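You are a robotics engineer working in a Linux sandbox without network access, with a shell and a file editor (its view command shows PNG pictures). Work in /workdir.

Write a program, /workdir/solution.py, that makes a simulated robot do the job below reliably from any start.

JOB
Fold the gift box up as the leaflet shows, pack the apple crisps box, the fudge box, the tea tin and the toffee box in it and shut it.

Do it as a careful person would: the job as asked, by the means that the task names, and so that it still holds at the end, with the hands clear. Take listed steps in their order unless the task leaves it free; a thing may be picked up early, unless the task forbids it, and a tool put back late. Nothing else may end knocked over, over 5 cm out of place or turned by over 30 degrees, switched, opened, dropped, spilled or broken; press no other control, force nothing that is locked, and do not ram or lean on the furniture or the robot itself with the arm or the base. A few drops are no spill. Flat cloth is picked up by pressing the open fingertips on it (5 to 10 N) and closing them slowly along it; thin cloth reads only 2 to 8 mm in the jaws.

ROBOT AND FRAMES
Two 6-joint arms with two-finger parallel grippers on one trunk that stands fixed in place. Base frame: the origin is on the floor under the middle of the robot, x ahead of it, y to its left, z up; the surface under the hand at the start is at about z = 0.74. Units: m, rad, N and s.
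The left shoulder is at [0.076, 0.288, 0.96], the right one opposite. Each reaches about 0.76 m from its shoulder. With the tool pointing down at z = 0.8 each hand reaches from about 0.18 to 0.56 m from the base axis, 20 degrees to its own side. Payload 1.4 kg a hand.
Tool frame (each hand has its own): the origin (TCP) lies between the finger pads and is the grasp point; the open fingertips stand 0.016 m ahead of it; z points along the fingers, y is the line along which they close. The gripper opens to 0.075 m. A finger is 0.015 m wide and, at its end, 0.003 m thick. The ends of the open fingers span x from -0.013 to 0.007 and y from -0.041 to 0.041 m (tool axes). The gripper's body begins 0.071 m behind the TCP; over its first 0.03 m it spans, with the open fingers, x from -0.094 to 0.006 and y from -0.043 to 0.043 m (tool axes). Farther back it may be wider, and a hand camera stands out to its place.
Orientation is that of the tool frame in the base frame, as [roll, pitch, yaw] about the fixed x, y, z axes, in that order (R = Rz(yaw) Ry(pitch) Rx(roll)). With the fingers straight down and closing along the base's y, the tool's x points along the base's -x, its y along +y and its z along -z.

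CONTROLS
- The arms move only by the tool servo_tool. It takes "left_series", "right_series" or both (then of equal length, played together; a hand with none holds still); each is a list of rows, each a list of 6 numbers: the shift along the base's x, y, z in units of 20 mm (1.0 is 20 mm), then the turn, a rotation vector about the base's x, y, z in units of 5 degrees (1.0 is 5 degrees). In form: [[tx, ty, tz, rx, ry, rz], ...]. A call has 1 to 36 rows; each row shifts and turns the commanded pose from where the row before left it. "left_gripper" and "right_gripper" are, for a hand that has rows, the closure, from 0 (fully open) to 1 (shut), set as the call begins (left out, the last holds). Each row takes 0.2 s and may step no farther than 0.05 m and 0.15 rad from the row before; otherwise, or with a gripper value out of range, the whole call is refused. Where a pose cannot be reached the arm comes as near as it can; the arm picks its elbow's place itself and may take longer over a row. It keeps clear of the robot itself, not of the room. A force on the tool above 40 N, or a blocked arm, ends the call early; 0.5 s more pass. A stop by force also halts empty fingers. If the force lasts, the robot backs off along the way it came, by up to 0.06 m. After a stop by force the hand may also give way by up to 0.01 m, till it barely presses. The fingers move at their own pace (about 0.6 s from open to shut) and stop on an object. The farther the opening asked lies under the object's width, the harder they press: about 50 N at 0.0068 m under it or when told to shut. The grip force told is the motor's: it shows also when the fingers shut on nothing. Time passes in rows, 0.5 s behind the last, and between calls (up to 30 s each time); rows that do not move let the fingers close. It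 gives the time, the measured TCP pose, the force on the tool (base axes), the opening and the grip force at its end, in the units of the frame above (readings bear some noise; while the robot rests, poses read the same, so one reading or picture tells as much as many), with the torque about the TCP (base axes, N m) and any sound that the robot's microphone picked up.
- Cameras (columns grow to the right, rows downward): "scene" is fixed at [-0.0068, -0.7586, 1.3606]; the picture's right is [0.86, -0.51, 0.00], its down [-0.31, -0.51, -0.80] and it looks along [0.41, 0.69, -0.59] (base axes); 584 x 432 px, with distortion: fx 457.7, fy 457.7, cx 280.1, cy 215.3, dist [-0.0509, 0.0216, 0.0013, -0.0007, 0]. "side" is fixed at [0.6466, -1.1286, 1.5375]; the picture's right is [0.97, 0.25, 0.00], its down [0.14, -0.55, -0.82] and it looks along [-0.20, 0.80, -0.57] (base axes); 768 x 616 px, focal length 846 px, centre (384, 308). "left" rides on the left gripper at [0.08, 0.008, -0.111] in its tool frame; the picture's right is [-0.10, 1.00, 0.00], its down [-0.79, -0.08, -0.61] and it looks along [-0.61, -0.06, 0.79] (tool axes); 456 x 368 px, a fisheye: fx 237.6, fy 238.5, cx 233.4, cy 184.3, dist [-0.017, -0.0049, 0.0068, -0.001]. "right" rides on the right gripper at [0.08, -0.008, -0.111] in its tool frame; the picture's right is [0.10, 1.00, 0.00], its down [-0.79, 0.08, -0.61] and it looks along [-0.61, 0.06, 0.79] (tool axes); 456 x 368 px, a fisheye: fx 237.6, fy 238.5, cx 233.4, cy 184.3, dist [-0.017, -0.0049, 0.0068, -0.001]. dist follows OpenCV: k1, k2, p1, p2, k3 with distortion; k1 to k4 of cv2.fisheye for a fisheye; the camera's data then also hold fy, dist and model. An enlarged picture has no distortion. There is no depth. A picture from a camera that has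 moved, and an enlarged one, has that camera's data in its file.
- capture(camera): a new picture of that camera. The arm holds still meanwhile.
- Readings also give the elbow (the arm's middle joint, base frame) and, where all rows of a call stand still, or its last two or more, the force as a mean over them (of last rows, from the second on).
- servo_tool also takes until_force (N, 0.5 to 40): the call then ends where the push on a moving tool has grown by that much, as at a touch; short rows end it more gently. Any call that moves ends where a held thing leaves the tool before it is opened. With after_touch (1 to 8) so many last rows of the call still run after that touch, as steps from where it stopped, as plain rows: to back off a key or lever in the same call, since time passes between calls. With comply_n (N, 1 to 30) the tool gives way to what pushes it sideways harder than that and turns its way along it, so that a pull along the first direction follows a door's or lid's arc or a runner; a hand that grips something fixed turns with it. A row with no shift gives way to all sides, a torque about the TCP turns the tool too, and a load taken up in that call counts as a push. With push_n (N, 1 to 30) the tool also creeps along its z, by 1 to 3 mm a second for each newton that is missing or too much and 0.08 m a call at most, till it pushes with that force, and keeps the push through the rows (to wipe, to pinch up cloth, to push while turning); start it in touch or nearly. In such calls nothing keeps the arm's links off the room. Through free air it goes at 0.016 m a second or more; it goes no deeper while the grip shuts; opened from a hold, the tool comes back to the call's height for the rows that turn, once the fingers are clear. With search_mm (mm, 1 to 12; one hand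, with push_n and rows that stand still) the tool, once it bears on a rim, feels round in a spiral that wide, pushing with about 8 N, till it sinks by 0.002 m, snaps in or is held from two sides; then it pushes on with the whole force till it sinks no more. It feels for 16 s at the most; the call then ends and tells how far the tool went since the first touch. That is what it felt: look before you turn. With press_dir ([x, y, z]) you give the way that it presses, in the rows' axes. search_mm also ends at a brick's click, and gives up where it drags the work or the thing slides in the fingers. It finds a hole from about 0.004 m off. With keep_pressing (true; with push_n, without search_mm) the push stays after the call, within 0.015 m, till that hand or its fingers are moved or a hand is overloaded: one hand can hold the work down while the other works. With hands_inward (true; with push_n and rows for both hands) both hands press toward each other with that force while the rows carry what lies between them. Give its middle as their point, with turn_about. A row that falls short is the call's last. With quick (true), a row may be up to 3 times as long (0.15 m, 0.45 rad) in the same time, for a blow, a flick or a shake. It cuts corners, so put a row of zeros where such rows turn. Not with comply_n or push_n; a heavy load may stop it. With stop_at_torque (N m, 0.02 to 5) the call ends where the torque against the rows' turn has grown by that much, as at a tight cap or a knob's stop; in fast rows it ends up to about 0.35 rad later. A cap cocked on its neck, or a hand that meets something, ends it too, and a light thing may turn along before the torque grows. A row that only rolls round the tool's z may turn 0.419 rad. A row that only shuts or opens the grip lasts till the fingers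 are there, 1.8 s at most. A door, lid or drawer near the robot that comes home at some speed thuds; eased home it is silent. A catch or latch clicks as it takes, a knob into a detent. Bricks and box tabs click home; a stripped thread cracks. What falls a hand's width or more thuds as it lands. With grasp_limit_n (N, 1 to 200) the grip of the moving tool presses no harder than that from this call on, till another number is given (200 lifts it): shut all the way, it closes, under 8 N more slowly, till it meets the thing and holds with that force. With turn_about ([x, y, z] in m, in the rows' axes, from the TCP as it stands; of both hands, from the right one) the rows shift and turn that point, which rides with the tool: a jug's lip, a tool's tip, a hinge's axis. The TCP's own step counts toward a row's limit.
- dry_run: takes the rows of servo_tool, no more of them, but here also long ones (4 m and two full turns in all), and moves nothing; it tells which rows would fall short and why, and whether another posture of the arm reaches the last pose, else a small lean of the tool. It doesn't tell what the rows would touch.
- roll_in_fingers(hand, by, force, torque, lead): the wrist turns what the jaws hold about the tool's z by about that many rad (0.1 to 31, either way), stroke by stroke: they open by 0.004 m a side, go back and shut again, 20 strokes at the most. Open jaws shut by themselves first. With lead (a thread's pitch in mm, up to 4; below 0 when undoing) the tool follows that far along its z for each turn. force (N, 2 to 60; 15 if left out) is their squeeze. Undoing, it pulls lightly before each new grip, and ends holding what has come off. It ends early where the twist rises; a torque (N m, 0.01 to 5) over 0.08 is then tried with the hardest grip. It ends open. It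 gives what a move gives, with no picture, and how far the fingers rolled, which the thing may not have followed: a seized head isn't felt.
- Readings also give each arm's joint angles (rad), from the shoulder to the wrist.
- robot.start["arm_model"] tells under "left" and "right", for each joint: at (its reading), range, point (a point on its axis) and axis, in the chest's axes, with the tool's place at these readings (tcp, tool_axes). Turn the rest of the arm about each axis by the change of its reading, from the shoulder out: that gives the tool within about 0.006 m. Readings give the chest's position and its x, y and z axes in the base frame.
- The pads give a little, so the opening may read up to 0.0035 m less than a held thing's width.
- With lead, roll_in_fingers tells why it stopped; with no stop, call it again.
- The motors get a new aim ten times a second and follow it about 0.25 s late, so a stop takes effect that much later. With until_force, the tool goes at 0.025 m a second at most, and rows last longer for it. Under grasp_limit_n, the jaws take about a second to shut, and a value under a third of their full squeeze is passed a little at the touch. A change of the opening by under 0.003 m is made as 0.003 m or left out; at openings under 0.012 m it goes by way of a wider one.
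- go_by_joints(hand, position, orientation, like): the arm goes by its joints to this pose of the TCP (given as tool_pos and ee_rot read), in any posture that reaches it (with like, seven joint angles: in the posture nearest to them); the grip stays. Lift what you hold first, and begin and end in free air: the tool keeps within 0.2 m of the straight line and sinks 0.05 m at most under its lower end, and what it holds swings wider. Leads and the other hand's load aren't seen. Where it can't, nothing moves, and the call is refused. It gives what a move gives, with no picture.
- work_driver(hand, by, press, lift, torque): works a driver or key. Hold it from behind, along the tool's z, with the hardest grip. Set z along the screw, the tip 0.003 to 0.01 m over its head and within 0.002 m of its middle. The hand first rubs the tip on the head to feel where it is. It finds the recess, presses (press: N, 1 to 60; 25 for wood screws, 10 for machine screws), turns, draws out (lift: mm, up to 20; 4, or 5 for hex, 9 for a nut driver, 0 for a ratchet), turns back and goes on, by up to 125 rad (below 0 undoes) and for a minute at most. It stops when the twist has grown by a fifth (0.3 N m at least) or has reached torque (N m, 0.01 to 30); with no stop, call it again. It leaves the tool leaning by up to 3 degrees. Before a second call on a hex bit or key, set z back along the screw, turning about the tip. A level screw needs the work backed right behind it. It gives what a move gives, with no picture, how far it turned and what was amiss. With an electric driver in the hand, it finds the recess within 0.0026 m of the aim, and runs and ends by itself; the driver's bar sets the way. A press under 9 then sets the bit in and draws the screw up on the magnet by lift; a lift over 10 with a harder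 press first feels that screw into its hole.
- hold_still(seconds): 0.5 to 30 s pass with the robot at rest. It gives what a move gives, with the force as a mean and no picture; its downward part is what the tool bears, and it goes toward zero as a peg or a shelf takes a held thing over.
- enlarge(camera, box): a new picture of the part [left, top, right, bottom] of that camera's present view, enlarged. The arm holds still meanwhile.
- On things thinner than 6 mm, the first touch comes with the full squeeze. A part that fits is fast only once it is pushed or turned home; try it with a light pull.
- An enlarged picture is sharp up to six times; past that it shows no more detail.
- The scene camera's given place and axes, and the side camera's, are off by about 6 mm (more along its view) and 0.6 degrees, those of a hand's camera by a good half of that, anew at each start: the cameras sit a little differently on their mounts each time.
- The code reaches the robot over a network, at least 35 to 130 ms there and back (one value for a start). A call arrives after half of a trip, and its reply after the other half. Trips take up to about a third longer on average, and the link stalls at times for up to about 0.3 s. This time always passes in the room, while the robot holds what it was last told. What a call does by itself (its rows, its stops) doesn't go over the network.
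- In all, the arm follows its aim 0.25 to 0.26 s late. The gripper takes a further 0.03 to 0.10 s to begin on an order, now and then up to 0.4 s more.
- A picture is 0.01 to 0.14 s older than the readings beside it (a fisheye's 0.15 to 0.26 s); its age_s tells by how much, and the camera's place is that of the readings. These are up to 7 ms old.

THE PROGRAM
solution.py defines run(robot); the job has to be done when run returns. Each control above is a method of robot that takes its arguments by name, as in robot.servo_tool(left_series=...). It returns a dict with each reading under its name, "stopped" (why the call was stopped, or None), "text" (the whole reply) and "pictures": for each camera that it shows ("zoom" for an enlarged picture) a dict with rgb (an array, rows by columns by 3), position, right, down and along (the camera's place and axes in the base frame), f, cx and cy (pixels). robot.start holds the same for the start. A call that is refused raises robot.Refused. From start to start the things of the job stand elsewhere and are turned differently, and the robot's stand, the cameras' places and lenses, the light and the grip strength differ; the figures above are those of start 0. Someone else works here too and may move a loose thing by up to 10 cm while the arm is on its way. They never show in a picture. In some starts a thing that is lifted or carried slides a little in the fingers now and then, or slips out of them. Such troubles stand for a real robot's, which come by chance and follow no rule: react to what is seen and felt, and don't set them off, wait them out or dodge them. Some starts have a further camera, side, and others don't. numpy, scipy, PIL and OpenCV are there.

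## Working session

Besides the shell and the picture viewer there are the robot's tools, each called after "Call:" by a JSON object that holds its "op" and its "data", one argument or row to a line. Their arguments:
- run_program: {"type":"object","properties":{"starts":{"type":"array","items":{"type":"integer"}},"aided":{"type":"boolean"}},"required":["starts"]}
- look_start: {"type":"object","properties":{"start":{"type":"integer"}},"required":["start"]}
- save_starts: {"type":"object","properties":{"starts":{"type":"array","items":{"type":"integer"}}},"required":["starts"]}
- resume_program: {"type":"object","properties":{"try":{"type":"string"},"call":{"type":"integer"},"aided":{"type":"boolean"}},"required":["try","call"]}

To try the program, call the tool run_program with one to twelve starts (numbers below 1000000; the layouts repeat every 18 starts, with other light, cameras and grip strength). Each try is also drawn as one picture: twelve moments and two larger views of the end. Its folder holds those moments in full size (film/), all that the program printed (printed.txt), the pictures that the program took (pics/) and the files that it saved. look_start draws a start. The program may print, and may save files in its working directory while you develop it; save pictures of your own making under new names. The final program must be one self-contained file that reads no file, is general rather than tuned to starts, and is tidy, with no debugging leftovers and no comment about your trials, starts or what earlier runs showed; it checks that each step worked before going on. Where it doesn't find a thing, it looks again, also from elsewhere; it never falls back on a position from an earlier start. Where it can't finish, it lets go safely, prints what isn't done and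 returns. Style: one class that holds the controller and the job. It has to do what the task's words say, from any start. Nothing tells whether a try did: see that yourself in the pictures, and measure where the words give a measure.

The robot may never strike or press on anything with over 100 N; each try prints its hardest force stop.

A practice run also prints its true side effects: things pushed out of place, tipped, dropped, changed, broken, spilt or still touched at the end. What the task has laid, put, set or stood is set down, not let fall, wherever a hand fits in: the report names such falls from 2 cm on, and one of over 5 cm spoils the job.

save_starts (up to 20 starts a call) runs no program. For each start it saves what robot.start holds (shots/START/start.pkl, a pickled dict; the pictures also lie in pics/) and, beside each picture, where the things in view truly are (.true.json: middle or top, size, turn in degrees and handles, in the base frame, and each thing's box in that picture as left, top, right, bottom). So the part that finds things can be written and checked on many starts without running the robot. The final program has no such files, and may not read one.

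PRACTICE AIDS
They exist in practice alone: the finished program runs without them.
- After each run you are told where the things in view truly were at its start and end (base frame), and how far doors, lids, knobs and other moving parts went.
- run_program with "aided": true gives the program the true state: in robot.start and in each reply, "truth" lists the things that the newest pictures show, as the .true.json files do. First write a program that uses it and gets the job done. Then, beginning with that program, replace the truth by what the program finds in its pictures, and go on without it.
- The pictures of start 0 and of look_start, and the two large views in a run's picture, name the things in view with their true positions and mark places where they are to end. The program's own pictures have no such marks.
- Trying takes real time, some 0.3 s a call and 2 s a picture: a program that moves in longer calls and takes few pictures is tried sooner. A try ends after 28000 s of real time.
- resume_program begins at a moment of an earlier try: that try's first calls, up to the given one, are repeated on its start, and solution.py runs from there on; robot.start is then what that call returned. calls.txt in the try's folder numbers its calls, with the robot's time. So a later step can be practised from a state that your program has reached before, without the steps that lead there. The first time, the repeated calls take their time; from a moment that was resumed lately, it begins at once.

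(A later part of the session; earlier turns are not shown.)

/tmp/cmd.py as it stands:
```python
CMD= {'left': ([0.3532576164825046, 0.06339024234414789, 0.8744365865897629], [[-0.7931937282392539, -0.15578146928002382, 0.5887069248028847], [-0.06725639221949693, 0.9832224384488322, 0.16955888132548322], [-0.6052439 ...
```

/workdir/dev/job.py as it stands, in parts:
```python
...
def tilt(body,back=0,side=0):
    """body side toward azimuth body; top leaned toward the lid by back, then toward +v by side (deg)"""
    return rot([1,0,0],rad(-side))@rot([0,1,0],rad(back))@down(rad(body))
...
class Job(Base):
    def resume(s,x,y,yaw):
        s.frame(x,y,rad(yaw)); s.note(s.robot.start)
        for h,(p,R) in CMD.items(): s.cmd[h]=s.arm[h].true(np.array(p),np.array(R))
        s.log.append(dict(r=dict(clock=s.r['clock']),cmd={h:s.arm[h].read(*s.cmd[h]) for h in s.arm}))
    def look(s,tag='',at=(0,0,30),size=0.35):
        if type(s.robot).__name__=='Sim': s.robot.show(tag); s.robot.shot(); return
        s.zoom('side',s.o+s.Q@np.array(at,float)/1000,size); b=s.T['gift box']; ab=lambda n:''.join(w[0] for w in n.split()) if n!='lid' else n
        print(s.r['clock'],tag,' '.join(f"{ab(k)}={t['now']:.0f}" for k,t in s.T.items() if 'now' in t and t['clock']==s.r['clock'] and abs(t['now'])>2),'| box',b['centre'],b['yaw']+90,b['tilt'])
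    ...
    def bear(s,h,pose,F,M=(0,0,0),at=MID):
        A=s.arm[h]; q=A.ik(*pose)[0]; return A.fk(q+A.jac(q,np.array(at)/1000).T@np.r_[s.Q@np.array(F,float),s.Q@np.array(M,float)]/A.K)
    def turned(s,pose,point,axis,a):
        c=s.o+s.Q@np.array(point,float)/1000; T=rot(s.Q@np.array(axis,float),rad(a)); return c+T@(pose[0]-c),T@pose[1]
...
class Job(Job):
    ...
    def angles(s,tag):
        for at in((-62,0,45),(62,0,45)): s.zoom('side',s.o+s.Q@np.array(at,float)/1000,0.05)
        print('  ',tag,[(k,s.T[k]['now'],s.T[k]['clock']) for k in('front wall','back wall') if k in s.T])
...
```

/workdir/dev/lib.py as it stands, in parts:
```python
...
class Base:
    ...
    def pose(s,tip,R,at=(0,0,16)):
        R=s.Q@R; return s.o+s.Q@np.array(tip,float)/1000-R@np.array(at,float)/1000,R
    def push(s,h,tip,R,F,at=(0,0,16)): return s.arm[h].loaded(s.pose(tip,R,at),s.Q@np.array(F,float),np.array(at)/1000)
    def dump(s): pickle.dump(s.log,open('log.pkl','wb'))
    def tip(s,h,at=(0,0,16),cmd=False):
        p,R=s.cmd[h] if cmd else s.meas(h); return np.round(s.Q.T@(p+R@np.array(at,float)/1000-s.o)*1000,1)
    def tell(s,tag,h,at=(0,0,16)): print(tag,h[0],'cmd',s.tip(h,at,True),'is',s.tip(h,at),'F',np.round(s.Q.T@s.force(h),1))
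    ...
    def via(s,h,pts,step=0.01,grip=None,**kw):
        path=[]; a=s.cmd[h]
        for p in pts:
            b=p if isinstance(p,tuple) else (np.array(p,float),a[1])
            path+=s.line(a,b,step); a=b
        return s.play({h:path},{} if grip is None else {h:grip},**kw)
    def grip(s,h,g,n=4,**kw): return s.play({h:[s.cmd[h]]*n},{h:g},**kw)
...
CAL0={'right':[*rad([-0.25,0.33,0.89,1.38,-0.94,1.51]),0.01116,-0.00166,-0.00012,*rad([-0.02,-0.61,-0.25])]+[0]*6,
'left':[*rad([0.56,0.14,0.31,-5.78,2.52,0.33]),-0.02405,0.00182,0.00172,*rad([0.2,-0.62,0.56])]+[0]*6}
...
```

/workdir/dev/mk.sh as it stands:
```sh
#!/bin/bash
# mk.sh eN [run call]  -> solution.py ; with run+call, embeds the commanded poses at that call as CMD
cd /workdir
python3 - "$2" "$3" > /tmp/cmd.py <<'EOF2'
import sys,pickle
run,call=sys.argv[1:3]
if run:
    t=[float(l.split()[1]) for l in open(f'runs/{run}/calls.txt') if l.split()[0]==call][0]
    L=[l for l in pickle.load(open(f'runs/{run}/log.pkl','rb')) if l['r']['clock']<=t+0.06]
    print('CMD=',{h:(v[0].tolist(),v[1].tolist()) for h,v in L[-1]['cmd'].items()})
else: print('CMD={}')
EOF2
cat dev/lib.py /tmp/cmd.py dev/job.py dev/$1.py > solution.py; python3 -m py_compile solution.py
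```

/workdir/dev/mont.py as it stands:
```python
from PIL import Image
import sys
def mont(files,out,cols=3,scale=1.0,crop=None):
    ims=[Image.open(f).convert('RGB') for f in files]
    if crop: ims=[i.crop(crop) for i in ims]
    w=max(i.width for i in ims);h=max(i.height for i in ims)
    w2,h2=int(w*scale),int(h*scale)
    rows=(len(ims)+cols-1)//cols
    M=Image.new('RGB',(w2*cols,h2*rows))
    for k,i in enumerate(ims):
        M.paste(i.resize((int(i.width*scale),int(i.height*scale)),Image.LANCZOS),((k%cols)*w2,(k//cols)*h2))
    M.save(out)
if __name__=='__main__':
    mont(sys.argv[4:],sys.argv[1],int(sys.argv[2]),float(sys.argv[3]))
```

```bash
cd /workdir && ls runs/047_start0 runs/047_start0/pics && cat runs/047_start0/printed.txt | head -60
```

```text
runs/047_start0:
calls.txt
film
film.png
log.pkl
pics
printed.txt
solution.py

runs/047_start0/pics:
301_zoom.json
301_zoom.png
305_side.json
305_side.png
306_zoom.json
306_zoom.png
308_zoom.json
308_zoom.png
315_zoom.json
315_zoom.png
317_zoom.json
317_zoom.png
319_zoom.json
319_zoom.png
321_zoom.json
321_zoom.png
323_zoom.json
323_zoom.png
325_zoom.json
325_zoom.png
327_zoom.json
327_zoom.png
329_zoom.json
329_zoom.png
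331_zoom.json
331_zoom.png
335_zoom.json
335_zoom.png
tamed left 404.1 10
74 l cmd [ -3.3 130.  112. ] is [ -4.  135.7 108.5] F [-1.1  2.2  0.7]
409.1 roll rfe=89 rbe=89 lfe=86 lwt=8 low=70 | box [0.379, -0.044, 0.743] 9.0 1
411.0 90 rfe=89 rbe=88 llw=-4 lfe=88 lbe=89 liw=6 lwt=13 low=82 | box [0.379, -0.044, 0.743] 9.0 1
slid r cmd [ -31.5 -109.8  -11.5] is [  -0.8 -101.9   12.9] F [-3.9 -1.3 15. ]
slid r cmd [ -43.5 -113.4  -21.7] is [  -1.3 -102.8   11.6] F [-4.9 -1.  18.2]
slid r cmd [ -51.6 -115.9  -28.4] is [  -2.  -102.1    9.7] F [-4.8 -0.9 21. ]
417.6 seated rfe=89 rbe=89 llw=-4 lfe=89 lbe=89 liw=6 lwt=13 low=82 | box [0.38, -0.044, 0.742] 9.0 0
[0.36, -0.149, 0.773] [0.428, -0.139, 0.771]
f90 l cmd [-13.9  65.8  51.2] is [-3.8 62.8 70.5] F [-1.1  5.1 10.1]
420.5 roll rfe=89 rbe=89 llw=-3 lfe=89 lbe=90 liw=68 lwt=25 low=89 | box [0.38, -0.045, 0.741] 9.0 0
421.6 f105 rfe=89 rbe=89 llw=-3 lfe=90 lbe=90 liw=78 lwt=26 low=89 | box [0.38, -0.045, 0.741] 9.0 0
     0.0584 59 [-3.3 80.7 46. ] [-1.1  2.6  4.7]
422.7 f120 rfe=89 rbe=89 lfe=90 fw=86 lbe=90 liw=94 lwt=27 low=90 | box [0.38, -0.045, 0.741] 9.0 0
     0.052 52 [-3.6 81.3 37.5] [-1.   1.1  3.5]
423.7 f135 rfe=89 rbe=89 lfe=90 fw=86 lbe=90 liw=108 lwt=28 low=90 | box [0.38, -0.045, 0.741] 9.0 0
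     0.0424 43 [-3.9 84.  30.5] [-3.9  4.9  4.3]
425.3 f150 rfe=89 rbe=89 lfe=90 fw=86 lbe=90 liw=122 lwt=28 low=90 | box [0.38, -0.045, 0.741] 9.0 0
     0.0332 33 [-4.3 87.7 24.2] [ 1.  -0.2  2.6]
426.4 f165 rfe=89 rbe=89 lfe=90 lbe=90 liw=132 lwt=30 low=90 | box [0.38, -0.045, 0.741] 9.0 0
     0.022 22 [-4.  92.1 21.8] [-0.9  1.8  2.9]
427.5 f178 rfe=89 rbe=89 lfe=90 lbe=90 liw=128 lwt=43 low=90 | box [0.38, -0.045, 0.741] 9.0 0
     0.0144 13 [-2.9 97.2 20.8] [-0.3  1.9  3.6]
429.1 shut rfe=89 rbe=89 lfe=90 lbe=90 liw=124 lwt=56 low=90 | box [0.38, -0.045, 0.741] 9.0 0
0.0084
431.8 open rfe=89 rbe=89 lfe=90 lbe=90 liw=118 lwt=48 low=90 | box [0.38, -0.045, 0.741] 9.0 0
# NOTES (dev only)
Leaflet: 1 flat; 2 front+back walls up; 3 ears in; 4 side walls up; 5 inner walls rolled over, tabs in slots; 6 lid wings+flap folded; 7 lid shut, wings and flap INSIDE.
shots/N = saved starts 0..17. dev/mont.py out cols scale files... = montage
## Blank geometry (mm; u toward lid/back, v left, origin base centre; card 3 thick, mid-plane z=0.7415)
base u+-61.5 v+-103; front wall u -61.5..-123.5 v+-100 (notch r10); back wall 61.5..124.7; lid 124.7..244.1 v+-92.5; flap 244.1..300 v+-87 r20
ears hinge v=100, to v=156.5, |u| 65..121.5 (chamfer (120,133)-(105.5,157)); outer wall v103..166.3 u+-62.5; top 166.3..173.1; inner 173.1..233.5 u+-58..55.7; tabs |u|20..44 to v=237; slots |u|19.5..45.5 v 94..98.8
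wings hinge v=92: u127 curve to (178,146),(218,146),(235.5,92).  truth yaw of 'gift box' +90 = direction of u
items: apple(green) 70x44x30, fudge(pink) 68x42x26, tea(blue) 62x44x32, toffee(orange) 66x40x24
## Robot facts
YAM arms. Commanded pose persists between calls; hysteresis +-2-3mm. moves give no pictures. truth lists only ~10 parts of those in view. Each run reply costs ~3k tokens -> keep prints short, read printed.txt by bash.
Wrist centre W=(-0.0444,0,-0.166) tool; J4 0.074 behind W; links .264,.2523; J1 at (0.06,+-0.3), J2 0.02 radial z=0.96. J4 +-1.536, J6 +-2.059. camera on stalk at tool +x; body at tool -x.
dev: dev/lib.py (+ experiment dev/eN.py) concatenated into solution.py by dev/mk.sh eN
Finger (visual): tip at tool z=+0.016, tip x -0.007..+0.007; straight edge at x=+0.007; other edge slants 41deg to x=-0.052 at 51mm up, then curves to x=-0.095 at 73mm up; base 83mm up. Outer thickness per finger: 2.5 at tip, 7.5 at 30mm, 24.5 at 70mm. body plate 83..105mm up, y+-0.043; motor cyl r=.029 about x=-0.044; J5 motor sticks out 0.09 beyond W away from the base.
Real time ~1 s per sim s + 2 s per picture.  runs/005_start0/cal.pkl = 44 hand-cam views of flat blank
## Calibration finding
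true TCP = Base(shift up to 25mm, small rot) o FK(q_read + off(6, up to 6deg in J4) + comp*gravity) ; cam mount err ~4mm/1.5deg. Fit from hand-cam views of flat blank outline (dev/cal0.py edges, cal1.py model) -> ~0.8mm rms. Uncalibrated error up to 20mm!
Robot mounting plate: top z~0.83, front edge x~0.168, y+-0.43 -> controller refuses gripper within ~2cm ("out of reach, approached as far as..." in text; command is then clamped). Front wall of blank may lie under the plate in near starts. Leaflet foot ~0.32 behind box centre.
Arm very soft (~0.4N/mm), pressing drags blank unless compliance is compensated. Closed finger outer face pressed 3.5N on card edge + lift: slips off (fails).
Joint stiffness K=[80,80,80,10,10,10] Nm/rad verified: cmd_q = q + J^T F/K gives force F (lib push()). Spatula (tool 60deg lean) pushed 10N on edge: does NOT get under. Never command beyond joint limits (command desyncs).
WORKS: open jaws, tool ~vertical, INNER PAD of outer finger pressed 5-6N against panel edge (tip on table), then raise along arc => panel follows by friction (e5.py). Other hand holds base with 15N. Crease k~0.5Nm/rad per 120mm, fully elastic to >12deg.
Springback (ear,start0): set ~ 0.6*(max-12deg) (57->26,85->44,109->58,127->69,145->80,162->90), no creep. ~1.45 Nm/rad per m crease.
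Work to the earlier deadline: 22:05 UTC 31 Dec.
## Plan
0 find blank, calibrate, clear items. 1 back ears set 90 on table. 2 raise back wall by ear handle. 3 front wall overfold, front ears. 4 side walls roll over. 5 pack. 6 wings, flap, lid.
```

```bash
cd /workdir && tail -22 runs/047_start0/calls.txt | cut -c1-150; python3 dev/mont.py /tmp/m.png 2 0.7 runs/047_start0/pics/317_zoom.png runs/047_start0/pics/327_zoom.png runs/047_start0/pics/331_zoom.png runs/047_start0/pics/335_zoom.png
```

```text
260 416.4 s servo_tool
261 417.6 s servo_tool
262 417.7 s enlarge
263 420.5 s servo_tool
264 420.6 s enlarge
265 421.6 s servo_tool
266 421.6 s enlarge
267 422.7 s servo_tool
268 422.7 s enlarge
269 423.7 s servo_tool
270 423.8 s enlarge
271 425.3 s servo_tool
272 425.4 s enlarge
273 426.4 s servo_tool
274 426.5 s enlarge
275 427.5 s servo_tool
276 427.6 s enlarge
277 429.1 s servo_tool
278 429.2 s enlarge
279 430.2 s servo_tool
280 431.8 s servo_tool
281 431.9 s enlarge
```

View /tmp/m.png

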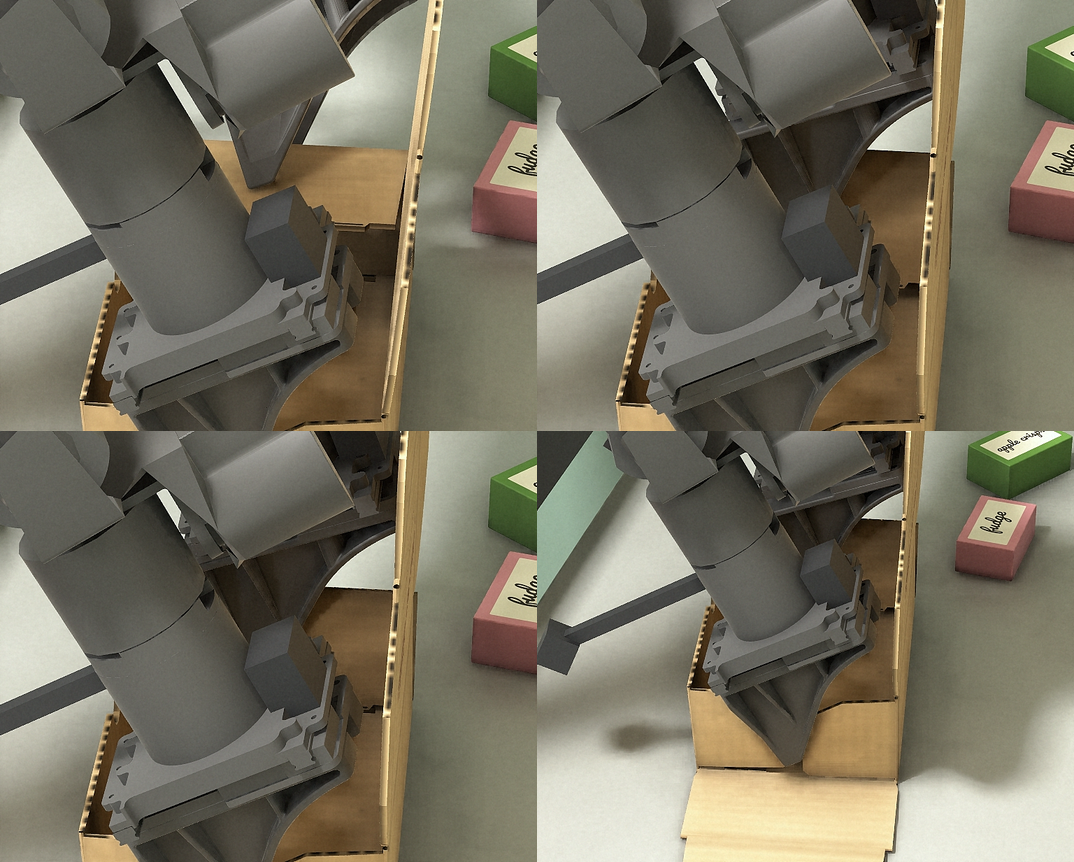

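```bash
cd /workdir
cat > dev/e36.py <<'E'
def run(robot,cal=CAL0):
    s=Job(robot,cal); s.resume(.380,-.045,9); h='right'; o='left'; R=tilt(0,back=-30)
    def rep(t):
        s.look(t,(0,0,40),0.3); print('     ',[ (k,s.T[k]['centre'][2]) for k in('right front ear','right back ear') if k in s.T],s.r['left_opening'],s.r['left_grip_force'],s.r['right_opening'])
    s.grip(o,1,n=3,grasp_limit_n=14); rep('light')
    P=s.tip(h); s.via(h,[s.pose(P,R)]*3); s.grip(h,0.75); rep('let go')
    s.via(h,[s.pose([-12,-100,22],R)]*2); s.grip(h,1,n=3,grasp_limit_n=200); rep('front ear')
    for f in(6,10,14,18):
        s.via(h,[s.push(h,[-12,-100,18],R,[0,0,-f])]*3); s.tell('push',h); rep(f)
    s.grip(o,1,n=3,grasp_limit_n=200); rep('tight')
    P=s.tip(o); R2=tilt(0,back=-20)
    for f in(8,16):
        s.via(o,[s.push(o,P-[0,0,4],R2,[0,0,-f])]*3); s.tell('down',o); rep(f)
    s.via(o,[s.pose(s.tip(o),R2)]*2); s.grip(o,0.7); rep('open'); s.dump()
E
bash dev/mk.sh e36 047_start0 278
```

```text
(no output)
```

Call:
{"op": "resume_program", "data": {
  "try": "047_start0",
  "call": 278,
  "aided": true
}}

```text
start 0: the program ran to its end; ended at 452 s after 26 calls; force stops 0; side effects: gift box right front ear is still touched; gift box left inner is still touched; gift box flap is still touched; gift box right back ear is still touched; picture: runs/048_start0/film.png
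truly, at the start (base frame, m): gift box middle [0.342, -0.112, 0.741], turned -74.0 degrees; apple crisps box middle [0.467, 0.264, 0.755], turned 56.0 degrees; gift box inside top [0.346, -0.111, 0.743], turned -74.0 degrees; fudge box middle [0.469, 0.147, 0.753], turned 85.0 degrees; tea tin middle [0.338, -0.477, 0.756], turned -158.0 degrees; toffee box middle [0.572, -0.274, 0.752], turned 176.0 degrees; gift box left wall top middle [0.296, 0.052, 0.741], turned to 0.0 degrees (shut 90.0, open 0.0); gift box left inner wall middle [0.287, 0.085, 0.741], turned to 0.0 degrees (shut 90.0, open 0.0); gift box left outer wall middle [0.306, 0.018, 0.741], turned to 0.0 degrees (shut 90.0, open 0.0); gift box left back ear middle [0.396, 0.036, 0.741], turned to 0.0 degrees (shut 90.0, open 0.0); gift box left front ear middle [0.219, -0.014, 0.741], turned to -0.0 degrees (shut 90.0, open 0.0); gift box right front ear middle [0.287, -0.259, 0.741], turned to -0.0 degrees (shut 90.0, open 0.0); gift box right outer wall middle [0.378, -0.242, 0.741], turned to 0.0 degrees (shut 90.0, open 0.0); gift box left lid wing middle [0.489, 0.049, 0.741], turned to 0.0 degrees (shut 90.0, open 0.0); gift box right wall top middle [0.387, -0.275, 0.741], turned to 0.0 degrees (shut 90.0, open 0.0); gift box back wall middle [0.431, -0.087, 0.741], turned to -0.0 degrees (shut 90.0, open 0.0)
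truly, at the end (base frame, m): gift box middle [0.379, -0.046, 0.742], turned -81.0 degrees; apple crisps box middle [0.467, 0.264, 0.755], turned 56.0 degrees; gift box inside top [0.383, -0.046, 0.743], turned -81.0 degrees; fudge box middle [0.469, 0.147, 0.753], turned 85.0 degrees; tea tin middle [0.338, -0.477, 0.756], turned -158.0 degrees; toffee box middle [0.572, -0.274, 0.752], turned 176.0 degrees; gift box left outer wall middle [0.363, 0.056, 0.774], turned to 89.9 degrees (shut 90.0, open 0.0); gift box left inner wall middle [0.365, 0.045, 0.778], turned to 117.3 degrees (shut 90.0, open 0.0); gift box right front ear middle [0.358, -0.151, 0.773], turned to 89.3 degrees (shut 90.0, open 0.0); gift box left front ear middle [0.328, 0.047, 0.774], turned to 89.6 degrees (shut 90.0, open 0.0); gift box left wall top middle [0.364, 0.053, 0.807], turned to 52.1 degrees (shut 90.0, open 0.0); gift box left back ear middle [0.397, 0.058, 0.771], turned to 89.6 degrees (shut 90.0, open 0.0); gift box right outer wall middle [0.399, -0.18, 0.742], turned to 0.8 degrees (shut 90.0, open 0.0); gift box right back ear middle [0.427, -0.142, 0.771], turned to 85.3 degrees (shut 90.0, open 0.0); gift box right wall top middle [0.404, -0.214, 0.742], turned to 0.9 degrees (shut 90.0, open 0.0); gift box right inner wall middle [0.409, -0.248, 0.743], turned to 0.0 degrees (shut 90.0, open 0.0)
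truly, parts that move: gift box left wall top turns from 90 (shut) to 0 (open) degrees: 0 at the start, 0 to 59.2 on the way, 52.1 at the end; gift box left inner wall turns from 90 (shut) to 0 (open) degrees: 0 at the start, 0 to 132.2 on the way, 117.3 at the end; gift box left outer wall turns from 90 (shut) to 0 (open) degrees: 0 at the start, 0 to 90.5 on the way, 89.9 at the end; gift box left back ear turns from 90 (shut) to 0 (open) degrees: 0 at the start, 0 to 90.2 on the way, 89.6 at the end; gift box left front ear turns from 90 (shut) to 0 (open) degrees: -0 at the start, -0 to 90 on the way, 89.6 at the end; gift box right front ear turns from 90 (shut) to 0 (open) degrees: -0 at the start, -0 to 90 on the way, 89.3 at the end; gift box right outer wall turns from 90 (shut) to 0 (open) degrees: 0 at the start, 0 to 0.9 on the way, 0.8 at the end; gift box left lid wing turns from 90 (shut) to 0 (open) degrees: 0 at the start, -3.9 to 0 on the way, -3.3 at the end
430.4 light liw=122 low=90 lfe=90 rfe=89 lwt=57 rbe=89 lbe=90 | box [0.38, -0.045, 0.741] 9.0 0
      [('right front ear', 0.773), ('right back ear', 0.771)] 0.0084 36.4 0.0024
434.2 let go liw=121 low=90 lfe=90 rfe=82 lwt=58 rbe=86 lbe=90 | box [0.38, -0.046, 0.742] 8.0 0
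      [('right front ear', 0.774), ('right back ear', 0.772)] 0.0084 36.2 0.0192
436.9 front ear liw=121 low=90 lfe=90 rfe=88 lwt=58 rbe=86 lbe=90 | box [0.38, -0.046, 0.742] 8.0 0
      [('right front ear', 0.775), ('right back ear', 0.772)] 0.0084 36.5 0.0024
push r cmd [ -37.1 -107.     1.9] is [ -12.5 -101.3   18.7] F [ 1.4 -0.2  7.6]
438.7 6 liw=121 low=90 lfe=90 rfe=89 lwt=58 rbe=86 lbe=90 | box [0.379, -0.046, 0.741] 8.0 0
      [('right front ear', 0.773), ('right back ear', 0.771)] 0.0084 36.3 0.002
push r cmd [ -54.3 -111.9   -7.4] is [ -13.6 -102.    16.9] F [-2.9 -0.9 12.4]
440.2 10 liw=121 low=90 lfe=90 rfe=90 lwt=59 rbe=86 lbe=90 | box [0.379, -0.046, 0.741] 8.0 0
      [('right front ear', 0.773), ('right back ear', 0.771)] 0.0084 36.6 0.002
tamed right 440.2 10
push r cmd [ -71.9 -116.8  -15.7] is [ -15.6 -101.8   15.7] F [-1.1  1.3 16.4]
441.9 14 liw=121 low=90 lfe=90 rfe=90 lwt=59 rbe=86 lbe=90 | box [0.379, -0.046, 0.741] 8.0 0
      [('right front ear', 0.773), ('right back ear', 0.771)] 0.0084 36.0 0.0024
tamed right 441.9 12
push r cmd [ -89.7 -121.9  -22.8] is [ -17.  -102.5   14.8] F [-6.5  0.7 22.5]
443.6 18 liw=121 low=90 lfe=90 rfe=90 lwt=59 rbe=86 lbe=90 | box [0.379, -0.046, 0.742] 8.0 0
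      [('right front ear', 0.773), ('right back ear', 0.771)] 0.0084 36.3 0.002
444.9 tight liw=121 low=90 lfe=90 rfe=90 lwt=59 rbe=86 lbe=90 | box [0.379, -0.046, 0.742] 8.0 0
      [('right front ear', 0.773), ('right back ear', 0.771)] 0.0084 36.6 0.002
down l cmd [-21.7 117.2  -2.6] is [ -4.8 101.8  19.4] F [-1.2  0.7 10.1]
446.5 8 liw=121 low=90 lfe=90 rfe=90 lwt=59 rbe=86 lbe=90 | box [0.379, -0.046, 0.741] 8.0 0
      [('right front ear', 0.773), ('right back ear', 0.771)] 0.0084 36.3 0.002
down l cmd [-38.8 134.6 -18.7] is [ -4.9 102.8  19.3] F [-1.1 -0.8 17.5]
448.2 16 liw=120 low=90 lfe=90 rfe=90 lwt=59 rbe=86 lbe=90 | box [0.379, -0.046, 0.741] 8.0 0
      [('right front ear', 0.773), ('right back ear', 0.771)] 0.0084 36.7 0.002
451.9 open liw=117 low=90 lfe=90 rfe=89 lwt=52 rbe=85 lbe=90 | box [0.379, -0.046, 0.742] 9.0 0
      [('right front ear', 0.773), ('right back ear', 0.771)] 0.0224 0.5 0.002
```

```bash
cd /workdir && tail -3 runs/048_start0/calls.txt; cat > dev/e37.py <<'E'
def run(robot,cal=CAL0):
    s=Job(robot,cal); s.resume(.379,-.046,8.5); h='right'; o='left'; R=tilt(0,back=-30)
    def rep(t):
        s.look(t,(0,0,40),0.3); print('     ',[ (k,s.T[k]['centre'][2]) for k in('right front ear','right back ear') if k in s.T],s.r['left_opening'],s.r['right_opening'])
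    s.angles('start')
    H=s.pose([-12,-100,18],R)
    for a,f,M in((0,5,0),(5,5,0.2),(9,6,0.4)):
        s.via(h,[s.bear(h,s.turned(H,[-61.5,0,1.5],[0,1,0],a),[0,0,-f],[0,M,0])]*3); s.tell('turn',h); s.angles(a)
    rep('turned'); R2=tilt(0,back=-20)
    s.via(o,[s.pose([-5,99,30],R2)]*2); s.grip(o,1,n=3,grasp_limit_n=200); rep('tight')
    P=s.tip(o)
    for f in(8,16):
        s.via(o,[s.push(o,P-[0,0,4],R2,[0,0,-f])]*3); s.tell('down',o); rep(f)
    s.via(o,[s.pose(s.tip(o),R2)]*2); s.grip(o,0.7); rep('open'); s.dump()
E
n=$(tail -1 runs/048_start0/calls.txt | cut -d' ' -f1); echo $n; bash dev/mk.sh e37 048_start0 $n
```

```text
302 450.3 s servo_tool
303 451.9 s servo_tool
304 451.9 s enlarge
304
```

Call:
{"op": "resume_program", "data": {
  "try": "048_start0",
  "call": 304,
  "aided": true
}}

```text
start 0: the program ran to its end; ended at 468 s after 23 calls; force stops 0; side effects: gift box right front ear is still touched; gift box left inner is still touched; picture: runs/049_start0/film.png
truly, at the start (base frame, m): gift box middle [0.342, -0.112, 0.741], turned -74.0 degrees; apple crisps box middle [0.467, 0.264, 0.755], turned 56.0 degrees; gift box inside top [0.346, -0.111, 0.743], turned -74.0 degrees; fudge box middle [0.469, 0.147, 0.753], turned 85.0 degrees; tea tin middle [0.338, -0.477, 0.756], turned -158.0 degrees; toffee box middle [0.572, -0.274, 0.752], turned 176.0 degrees; gift box left wall top middle [0.296, 0.052, 0.741], turned to 0.0 degrees (shut 90.0, open 0.0); gift box left inner wall middle [0.287, 0.085, 0.741], turned to 0.0 degrees (shut 90.0, open 0.0); gift box left outer wall middle [0.306, 0.018, 0.741], turned to 0.0 degrees (shut 90.0, open 0.0); gift box left back ear middle [0.396, 0.036, 0.741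], turned to 0.0 degrees (shut 90.0, open 0.0); gift box left front ear middle [0.219, -0.014, 0.741], turned to -0.0 degrees (shut 90.0, open 0.0); gift box right front ear middle [0.287, -0.259, 0.741], turned to -0.0 degrees (shut 90.0, open 0.0); gift box right outer wall middle [0.378, -0.242, 0.741], turned to 0.0 degrees (shut 90.0, open 0.0); gift box left lid wing middle [0.489, 0.049, 0.741], turned to 0.0 degrees (shut 90.0, open 0.0); gift box right wall top middle [0.387, -0.275, 0.741], turned to 0.0 degrees (shut 90.0, open 0.0); gift box back wall middle [0.431, -0.087, 0.741], turned to -0.0 degrees (shut 90.0, open 0.0)
truly, at the end (base frame, m): gift box middle [0.378, -0.046, 0.741], turned -81.0 degrees; apple crisps box middle [0.467, 0.264, 0.755], turned 56.0 degrees; gift box inside top [0.381, -0.046, 0.743], turned -81.0 degrees; fudge box middle [0.469, 0.147, 0.753], turned 85.0 degrees; tea tin middle [0.338, -0.477, 0.756], turned -158.0 degrees; toffee box middle [0.572, -0.274, 0.752], turned 176.0 degrees; gift box left inner wall middle [0.364, 0.044, 0.778], turned to 116.3 degrees (shut 90.0, open 0.0); gift box left outer wall middle [0.362, 0.056, 0.773], turned to 89.9 degrees (shut 90.0, open 0.0); gift box right front ear middle [0.36, -0.151, 0.771], turned to 88.2 degrees (shut 90.0, open 0.0); gift box left wall top middle [0.362, 0.053, 0.807], turned to 51.9 degrees (shut 90.0, open 0.0); gift box left front ear middle [0.329, 0.048, 0.771], turned to 89.6 degrees (shut 90.0, open 0.0); gift box right outer wall middle [0.398, -0.18, 0.742], turned to 0.8 degrees (shut 90.0, open 0.0); gift box left back ear middle [0.4, 0.058, 0.775], turned to 89.6 degrees (shut 90.0, open 0.0); gift box right back ear middle [0.431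, -0.141, 0.775], turned to 85.2 degrees (shut 90.0, open 0.0); gift box right wall top middle [0.403, -0.214, 0.742], turned to 0.9 degrees (shut 90.0, open 0.0); gift box right inner wall middle [0.409, -0.248, 0.743], turned to 0.0 degrees (shut 90.0, open 0.0)
truly, parts that move: gift box left wall top turns from 90 (shut) to 0 (open) degrees: 0 at the start, 0 to 59.2 on the way, 51.9 at the end; gift box left inner wall turns from 90 (shut) to 0 (open) degrees: 0 at the start, 0 to 123.5 on the way, 116.3 at the end; gift box left outer wall turns from 90 (shut) to 0 (open) degrees: 0 at the start, 0 to 90.5 on the way, 89.9 at the end; gift box left back ear turns from 90 (shut) to 0 (open) degrees: 0 at the start, 0 to 90 on the way, 89.6 at the end; gift box left front ear turns from 90 (shut) to 0 (open) degrees: -0 at the start, -0 to 90 on the way, 89.6 at the end; gift box right front ear turns from 90 (shut) to 0 (open) degrees: -0 at the start, -0 to 90 on the way, 88.2 at the end; gift box right outer wall turns from 90 (shut) to 0 (open) degrees: 0 at the start, 0 to 0.8 on the way, 0.8 at the end; gift box left lid wing turns from 90 (shut) to 0 (open) degrees: 0 at the start, 0 to 0 on the way, 0 at the end
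   start [('front wall', 86.6, 451.9)]
turn r cmd [ -32.7 -106.     4.6] is [ -11.9 -100.9   21.1] F [ 0.9 -0.8  9.9]
   0 [('front wall', 82.4, 454.4)]
turn r cmd [ -35.5 -106.2   -0.3] is [ -10.8 -100.9   17.1] F [-0.9 -1.5  9.5]
   5 [('front wall', 86.7, 455.8)]
turn r cmd [ -42.5 -107.5   -6. ] is [  -9.8 -100.9   12.9] F [ 0.1 -0.9  9.4]
   9 [('front wall', 91.2, 457.1)]
457.1 turned low=90 liw=117 rfe=88 lfe=90 lwt=50 rbe=85 fw=91 lbe=90 | box [0.378, -0.046, 0.742] 9.0 0
      [('right front ear', 0.771), ('right back ear', 0.775)] 0.0224 0.002
460.2 tight low=90 liw=123 rfe=88 lfe=90 lwt=56 rbe=85 lbe=90 | box [0.378, -0.046, 0.742] 9.0 0
      [('right front ear', 0.771), ('right back ear', 0.775)] 0.008 0.002
down l cmd [-20.4 117.5   5.6] is [ -3.9 102.3  27.6] F [ 1.7 -2.2 10. ]
462.1 8 low=90 liw=122 rfe=88 lfe=90 lwt=57 rbe=85 lbe=90 | box [0.378, -0.046, 0.741] 9.0 0
      [('right front ear', 0.771), ('right back ear', 0.775)] 0.008 0.002
down l cmd [-37.6 134.6 -10.8] is [ -4.6 102.9  27.4] F [-0.4  0.5 15.9]
463.7 16 low=90 liw=122 rfe=88 lfe=90 lwt=58 rbe=85 lbe=90 | box [0.378, -0.046, 0.741] 9.0 0
      [('right front ear', 0.771), ('right back ear', 0.775)] 0.008 0.002
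467.8 open low=90 liw=116 rfe=88 lfe=90 lwt=52 rbe=85 lbe=90 | box [0.378, -0.046, 0.741] 9.0 0
      [('right front ear', 0.771), ('right back ear', 0.775)] 0.0224 0.002
```

```bash
cd /workdir
cat > dev/e38.py <<'E'
def run(robot,cal=CAL0):
    s=Job(robot,cal); s.resume(.380,-.045,9); h='right'; o='left'; R=tilt(0,back=-30)
    def rep(t):
        s.look(t,(0,0,40),0.3); print('     ',[ (k,s.T[k]['centre']) for k in('right front ear','right back ear') if k in s.T],s.r['left_opening'],s.r['left_grip_force'],s.r['right_opening'])
    P=s.tip(h); s.via(h,[s.pose(P,R)]*3); s.grip(h,0.7); R=tilt(0,back=-25)
    s.via(h,[s.pose([-25,-101,30],R)]*2); rep('let go'); s.grip(h,1,n=3,grasp_limit_n=200); rep('front ear')
    H=s.pose([-25,-100,30],R)
    for a,f,M in((3,6,0.2),(7,8,0.5),(9,11,0.9),(9,14,1.3)):
        s.via(h,[s.bear(h,s.turned(H,[-61.5,0,1.5],[0,1,0],a),[0,0,-f],[0,M,0])]*3); s.tell('turn',h); rep(a)
        if s.T['right front ear']['centre'][2]<0.7715: break
    P=s.tip(o); R2=tilt(0,back=-20)
    for f in(8,16):
        s.via(o,[s.push(o,P-[0,0,4],R2,[0,0,-f])]*3); s.tell('down',o); rep(f)
    s.via(o,[s.pose(s.tip(o),R2)]*2); s.grip(o,0.7); rep('open'); s.dump()
E
bash dev/mk.sh e38 047_start0 278
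```

```text
(no output)
```

Call:
{"op": "resume_program", "data": {
  "try": "047_start0",
  "call": 278,
  "aided": true
}}

```text
start 0: the program ran to its end; ended at 449 s after 22 calls; force stops 0; side effects: gift box right front ear is still touched; gift box left inner is still touched; picture: runs/050_start0/film.png
truly, at the start (base frame, m): gift box middle [0.342, -0.112, 0.741], turned -74.0 degrees; apple crisps box middle [0.467, 0.264, 0.755], turned 56.0 degrees; gift box inside top [0.346, -0.111, 0.743], turned -74.0 degrees; fudge box middle [0.469, 0.147, 0.753], turned 85.0 degrees; tea tin middle [0.338, -0.477, 0.756], turned -158.0 degrees; toffee box middle [0.572, -0.274, 0.752], turned 176.0 degrees; gift box left wall top middle [0.296, 0.052, 0.741], turned to 0.0 degrees (shut 90.0, open 0.0); gift box left inner wall middle [0.287, 0.085, 0.741], turned to 0.0 degrees (shut 90.0, open 0.0); gift box left outer wall middle [0.306, 0.018, 0.741], turned to 0.0 degrees (shut 90.0, open 0.0); gift box left back ear middle [0.396, 0.036, 0.741], turned to 0.0 degrees (shut 90.0, open 0.0); gift box left front ear middle [0.219, -0.014, 0.741], turned to -0.0 degrees (shut 90.0, open 0.0); gift box right front ear middle [0.287, -0.259, 0.741], turned to -0.0 degrees (shut 90.0, open 0.0); gift box right outer wall middle [0.378, -0.242, 0.741], turned to 0.0 degrees (shut 90.0, open 0.0); gift box left lid wing middle [0.489, 0.049, 0.741], turned to 0.0 degrees (shut 90.0, open 0.0); gift box right wall top middle [0.387, -0.275, 0.741], turned to 0.0 degrees (shut 90.0, open 0.0); gift box back wall middle [0.431, -0.087, 0.741], turned to -0.0 degrees (shut 90.0, open 0.0)
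truly, at the end (base frame, m): gift box middle [0.381, -0.045, 0.742], turned -81.0 degrees; apple crisps box middle [0.467, 0.264, 0.755], turned 56.0 degrees; gift box inside top [0.385, -0.045, 0.743], turned -81.0 degrees; fudge box middle [0.469, 0.147, 0.753], turned 85.0 degrees; tea tin middle [0.338, -0.477, 0.756], turned -158.0 degrees; toffee box middle [0.572, -0.274, 0.752], turned 176.0 degrees; gift box right front ear middle [0.361, -0.15, 0.773], turned to 88.9 degrees (shut 90.0, open 0.0); gift box left inner wall middle [0.367, 0.045, 0.779], turned to 117.0 degrees (shut 90.0, open 0.0); gift box left outer wall middle [0.365, 0.057, 0.773], turned to 89.9 degrees (shut 90.0, open 0.0); gift box left front ear middle [0.33, 0.048, 0.773], turned to 89.6 degrees (shut 90.0, open 0.0); gift box left wall top middle [0.365, 0.054, 0.807], turned to 50.3 degrees (shut 90.0, open 0.0); gift box left back ear middle [0.403, 0.059, 0.775], turned to 89.6 degrees (shut 90.0, open 0.0); gift box right outer wall middle [0.401, -0.179, 0.742], turned to 0.8 degrees (shut 90.0, open 0.0); gift box right back ear middle [0.434, -0.14, 0.775], turned to 85.9 degrees (shut 90.0, open 0.0); gift box right wall top middle [0.407, -0.213, 0.742], turned to 0.9 degrees (shut 90.0, open 0.0); gift box front wall middle [0.318, -0.055, 0.773], turned to 87.1 degrees (shut 90.0, open 0.0)
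truly, parts that move: gift box left wall top turns from 90 (shut) to 0 (open) degrees: 0 at the start, 0 to 59.2 on the way, 50.3 at the end; gift box left inner wall turns from 90 (shut) to 0 (open) degrees: 0 at the start, 0 to 123.5 on the way, 117 at the end; gift box left outer wall turns from 90 (shut) to 0 (open) degrees: 0 at the start, 0 to 90.5 on the way, 89.9 at the end; gift box left back ear turns from 90 (shut) to 0 (open) degrees: 0 at the start, 0 to 89.9 on the way, 89.6 at the end; gift box left front ear turns from 90 (shut) to 0 (open) degrees: -0 at the start, -0 to 90 on the way, 89.6 at the end; gift box right front ear turns from 90 (shut) to 0 (open) degrees: -0 at the start, -0 to 89.3 on the way, 88.9 at the end; gift box right outer wall turns from 90 (shut) to 0 (open) degrees: 0 at the start, 0 to 0.8 on the way, 0.8 at the end; gift box left lid wing turns from 90 (shut) to 0 (open) degrees: 0 at the start, 0 to 0 on the way, 0 at the end
434.2 let go liw=121 low=90 lfe=90 rfe=79 lwt=58 rbe=86 fw=86 lbe=90 | box [0.38, -0.045, 0.742] 9.0 0
      [('right front ear', [0.36, -0.155, 0.775]), ('right back ear', [0.429, -0.141, 0.772])] 0.0084 36.2 0.022
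435.8 front ear liw=121 low=90 lfe=90 rfe=88 lwt=58 rbe=86 fw=86 | box [0.38, -0.045, 0.742] 9.0 0
      [('right front ear', [0.36, -0.15, 0.775]), ('right back ear', [0.429, -0.141, 0.772])] 0.0084 36.2 0.0024
turn r cmd [ -49.6 -106.6   13.4] is [ -27.4 -102.1   25.4] F [-0.6 -0.5  4.1]
437.4 3 liw=121 low=90 lfe=90 rfe=89 lwt=59 rbe=86 fw=86 | box [0.381, -0.045, 0.742] 9.0 0
      [('right front ear', [0.361, -0.15, 0.774]), ('right back ear', [0.429, -0.141, 0.771])] 0.0084 36.3 0.002
turn r cmd [ -60.7 -109.     6.7] is [ -28.9 -101.7   24.4] F [-2.5 -1.1  8.3]
438.9 7 liw=121 low=90 lfe=90 rfe=89 lwt=59 rbe=86 fw=86 | box [0.381, -0.045, 0.742] 9.0 0
      [('right front ear', [0.361, -0.15, 0.773]), ('right back ear', [0.429, -0.141, 0.771])] 0.0084 36.4 0.002
turn r cmd [ -79.  -112.7    0.2] is [ -31.  -101.1   23.4] F [ 0.8 -1.1 13.4]
440.4 9 liw=121 low=90 lfe=90 rfe=89 lwt=59 rbe=86 fw=87 | box [0.381, -0.045, 0.741] 9.0 0
      [('right front ear', [0.361, -0.15, 0.773]), ('right back ear', [0.429, -0.141, 0.771])] 0.0084 36.6 0.002
turn r cmd [-100.1 -116.9   -4. ] is [ -32.6 -101.1   22.9] F [ 0.6 -0.5 16.3]
442.1 9 liw=121 low=90 lfe=90 rfe=89 lwt=59 rbe=86 fw=87 lbe=90 | box [0.381, -0.045, 0.741] 9.0 0
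      [('right front ear', [0.361, -0.15, 0.773]), ('right back ear', [0.429, -0.141, 0.771])] 0.0084 36.0 0.002
down l cmd [-21.3 117.3  -2.5] is [ -3.8 101.9  19.6] F [-0.2 -0.5  8.8]
443.7 8 liw=121 low=90 lfe=90 rfe=89 lwt=59 rbe=86 fw=87 lbe=90 | box [0.381, -0.045, 0.741] 9.0 0
      [('right front ear', [0.361, -0.15, 0.773]), ('right back ear', [0.429, -0.141, 0.771])] 0.0084 36.3 0.002
down l cmd [-38.5 134.7 -18.6] is [ -4.  103.4  19.1] F [ 0.5 -1.2 16.5]
445.4 16 liw=120 low=90 lfe=90 rfe=89 lwt=59 rbe=86 fw=87 lbe=90 | box [0.381, -0.045, 0.741] 9.0 0
      [('right front ear', [0.361, -0.15, 0.773]), ('right back ear', [0.429, -0.141, 0.771])] 0.0084 35.7 0.002
449.1 open liw=117 low=90 lfe=90 rfe=89 lwt=50 rbe=86 fw=87 lbe=90 | box [0.381, -0.045, 0.742] 9.0 0
      [('right front ear', [0.361, -0.15, 0.773]), ('right back ear', [0.434, -0.14, 0.775])] 0.0224 0.1 0.002
```

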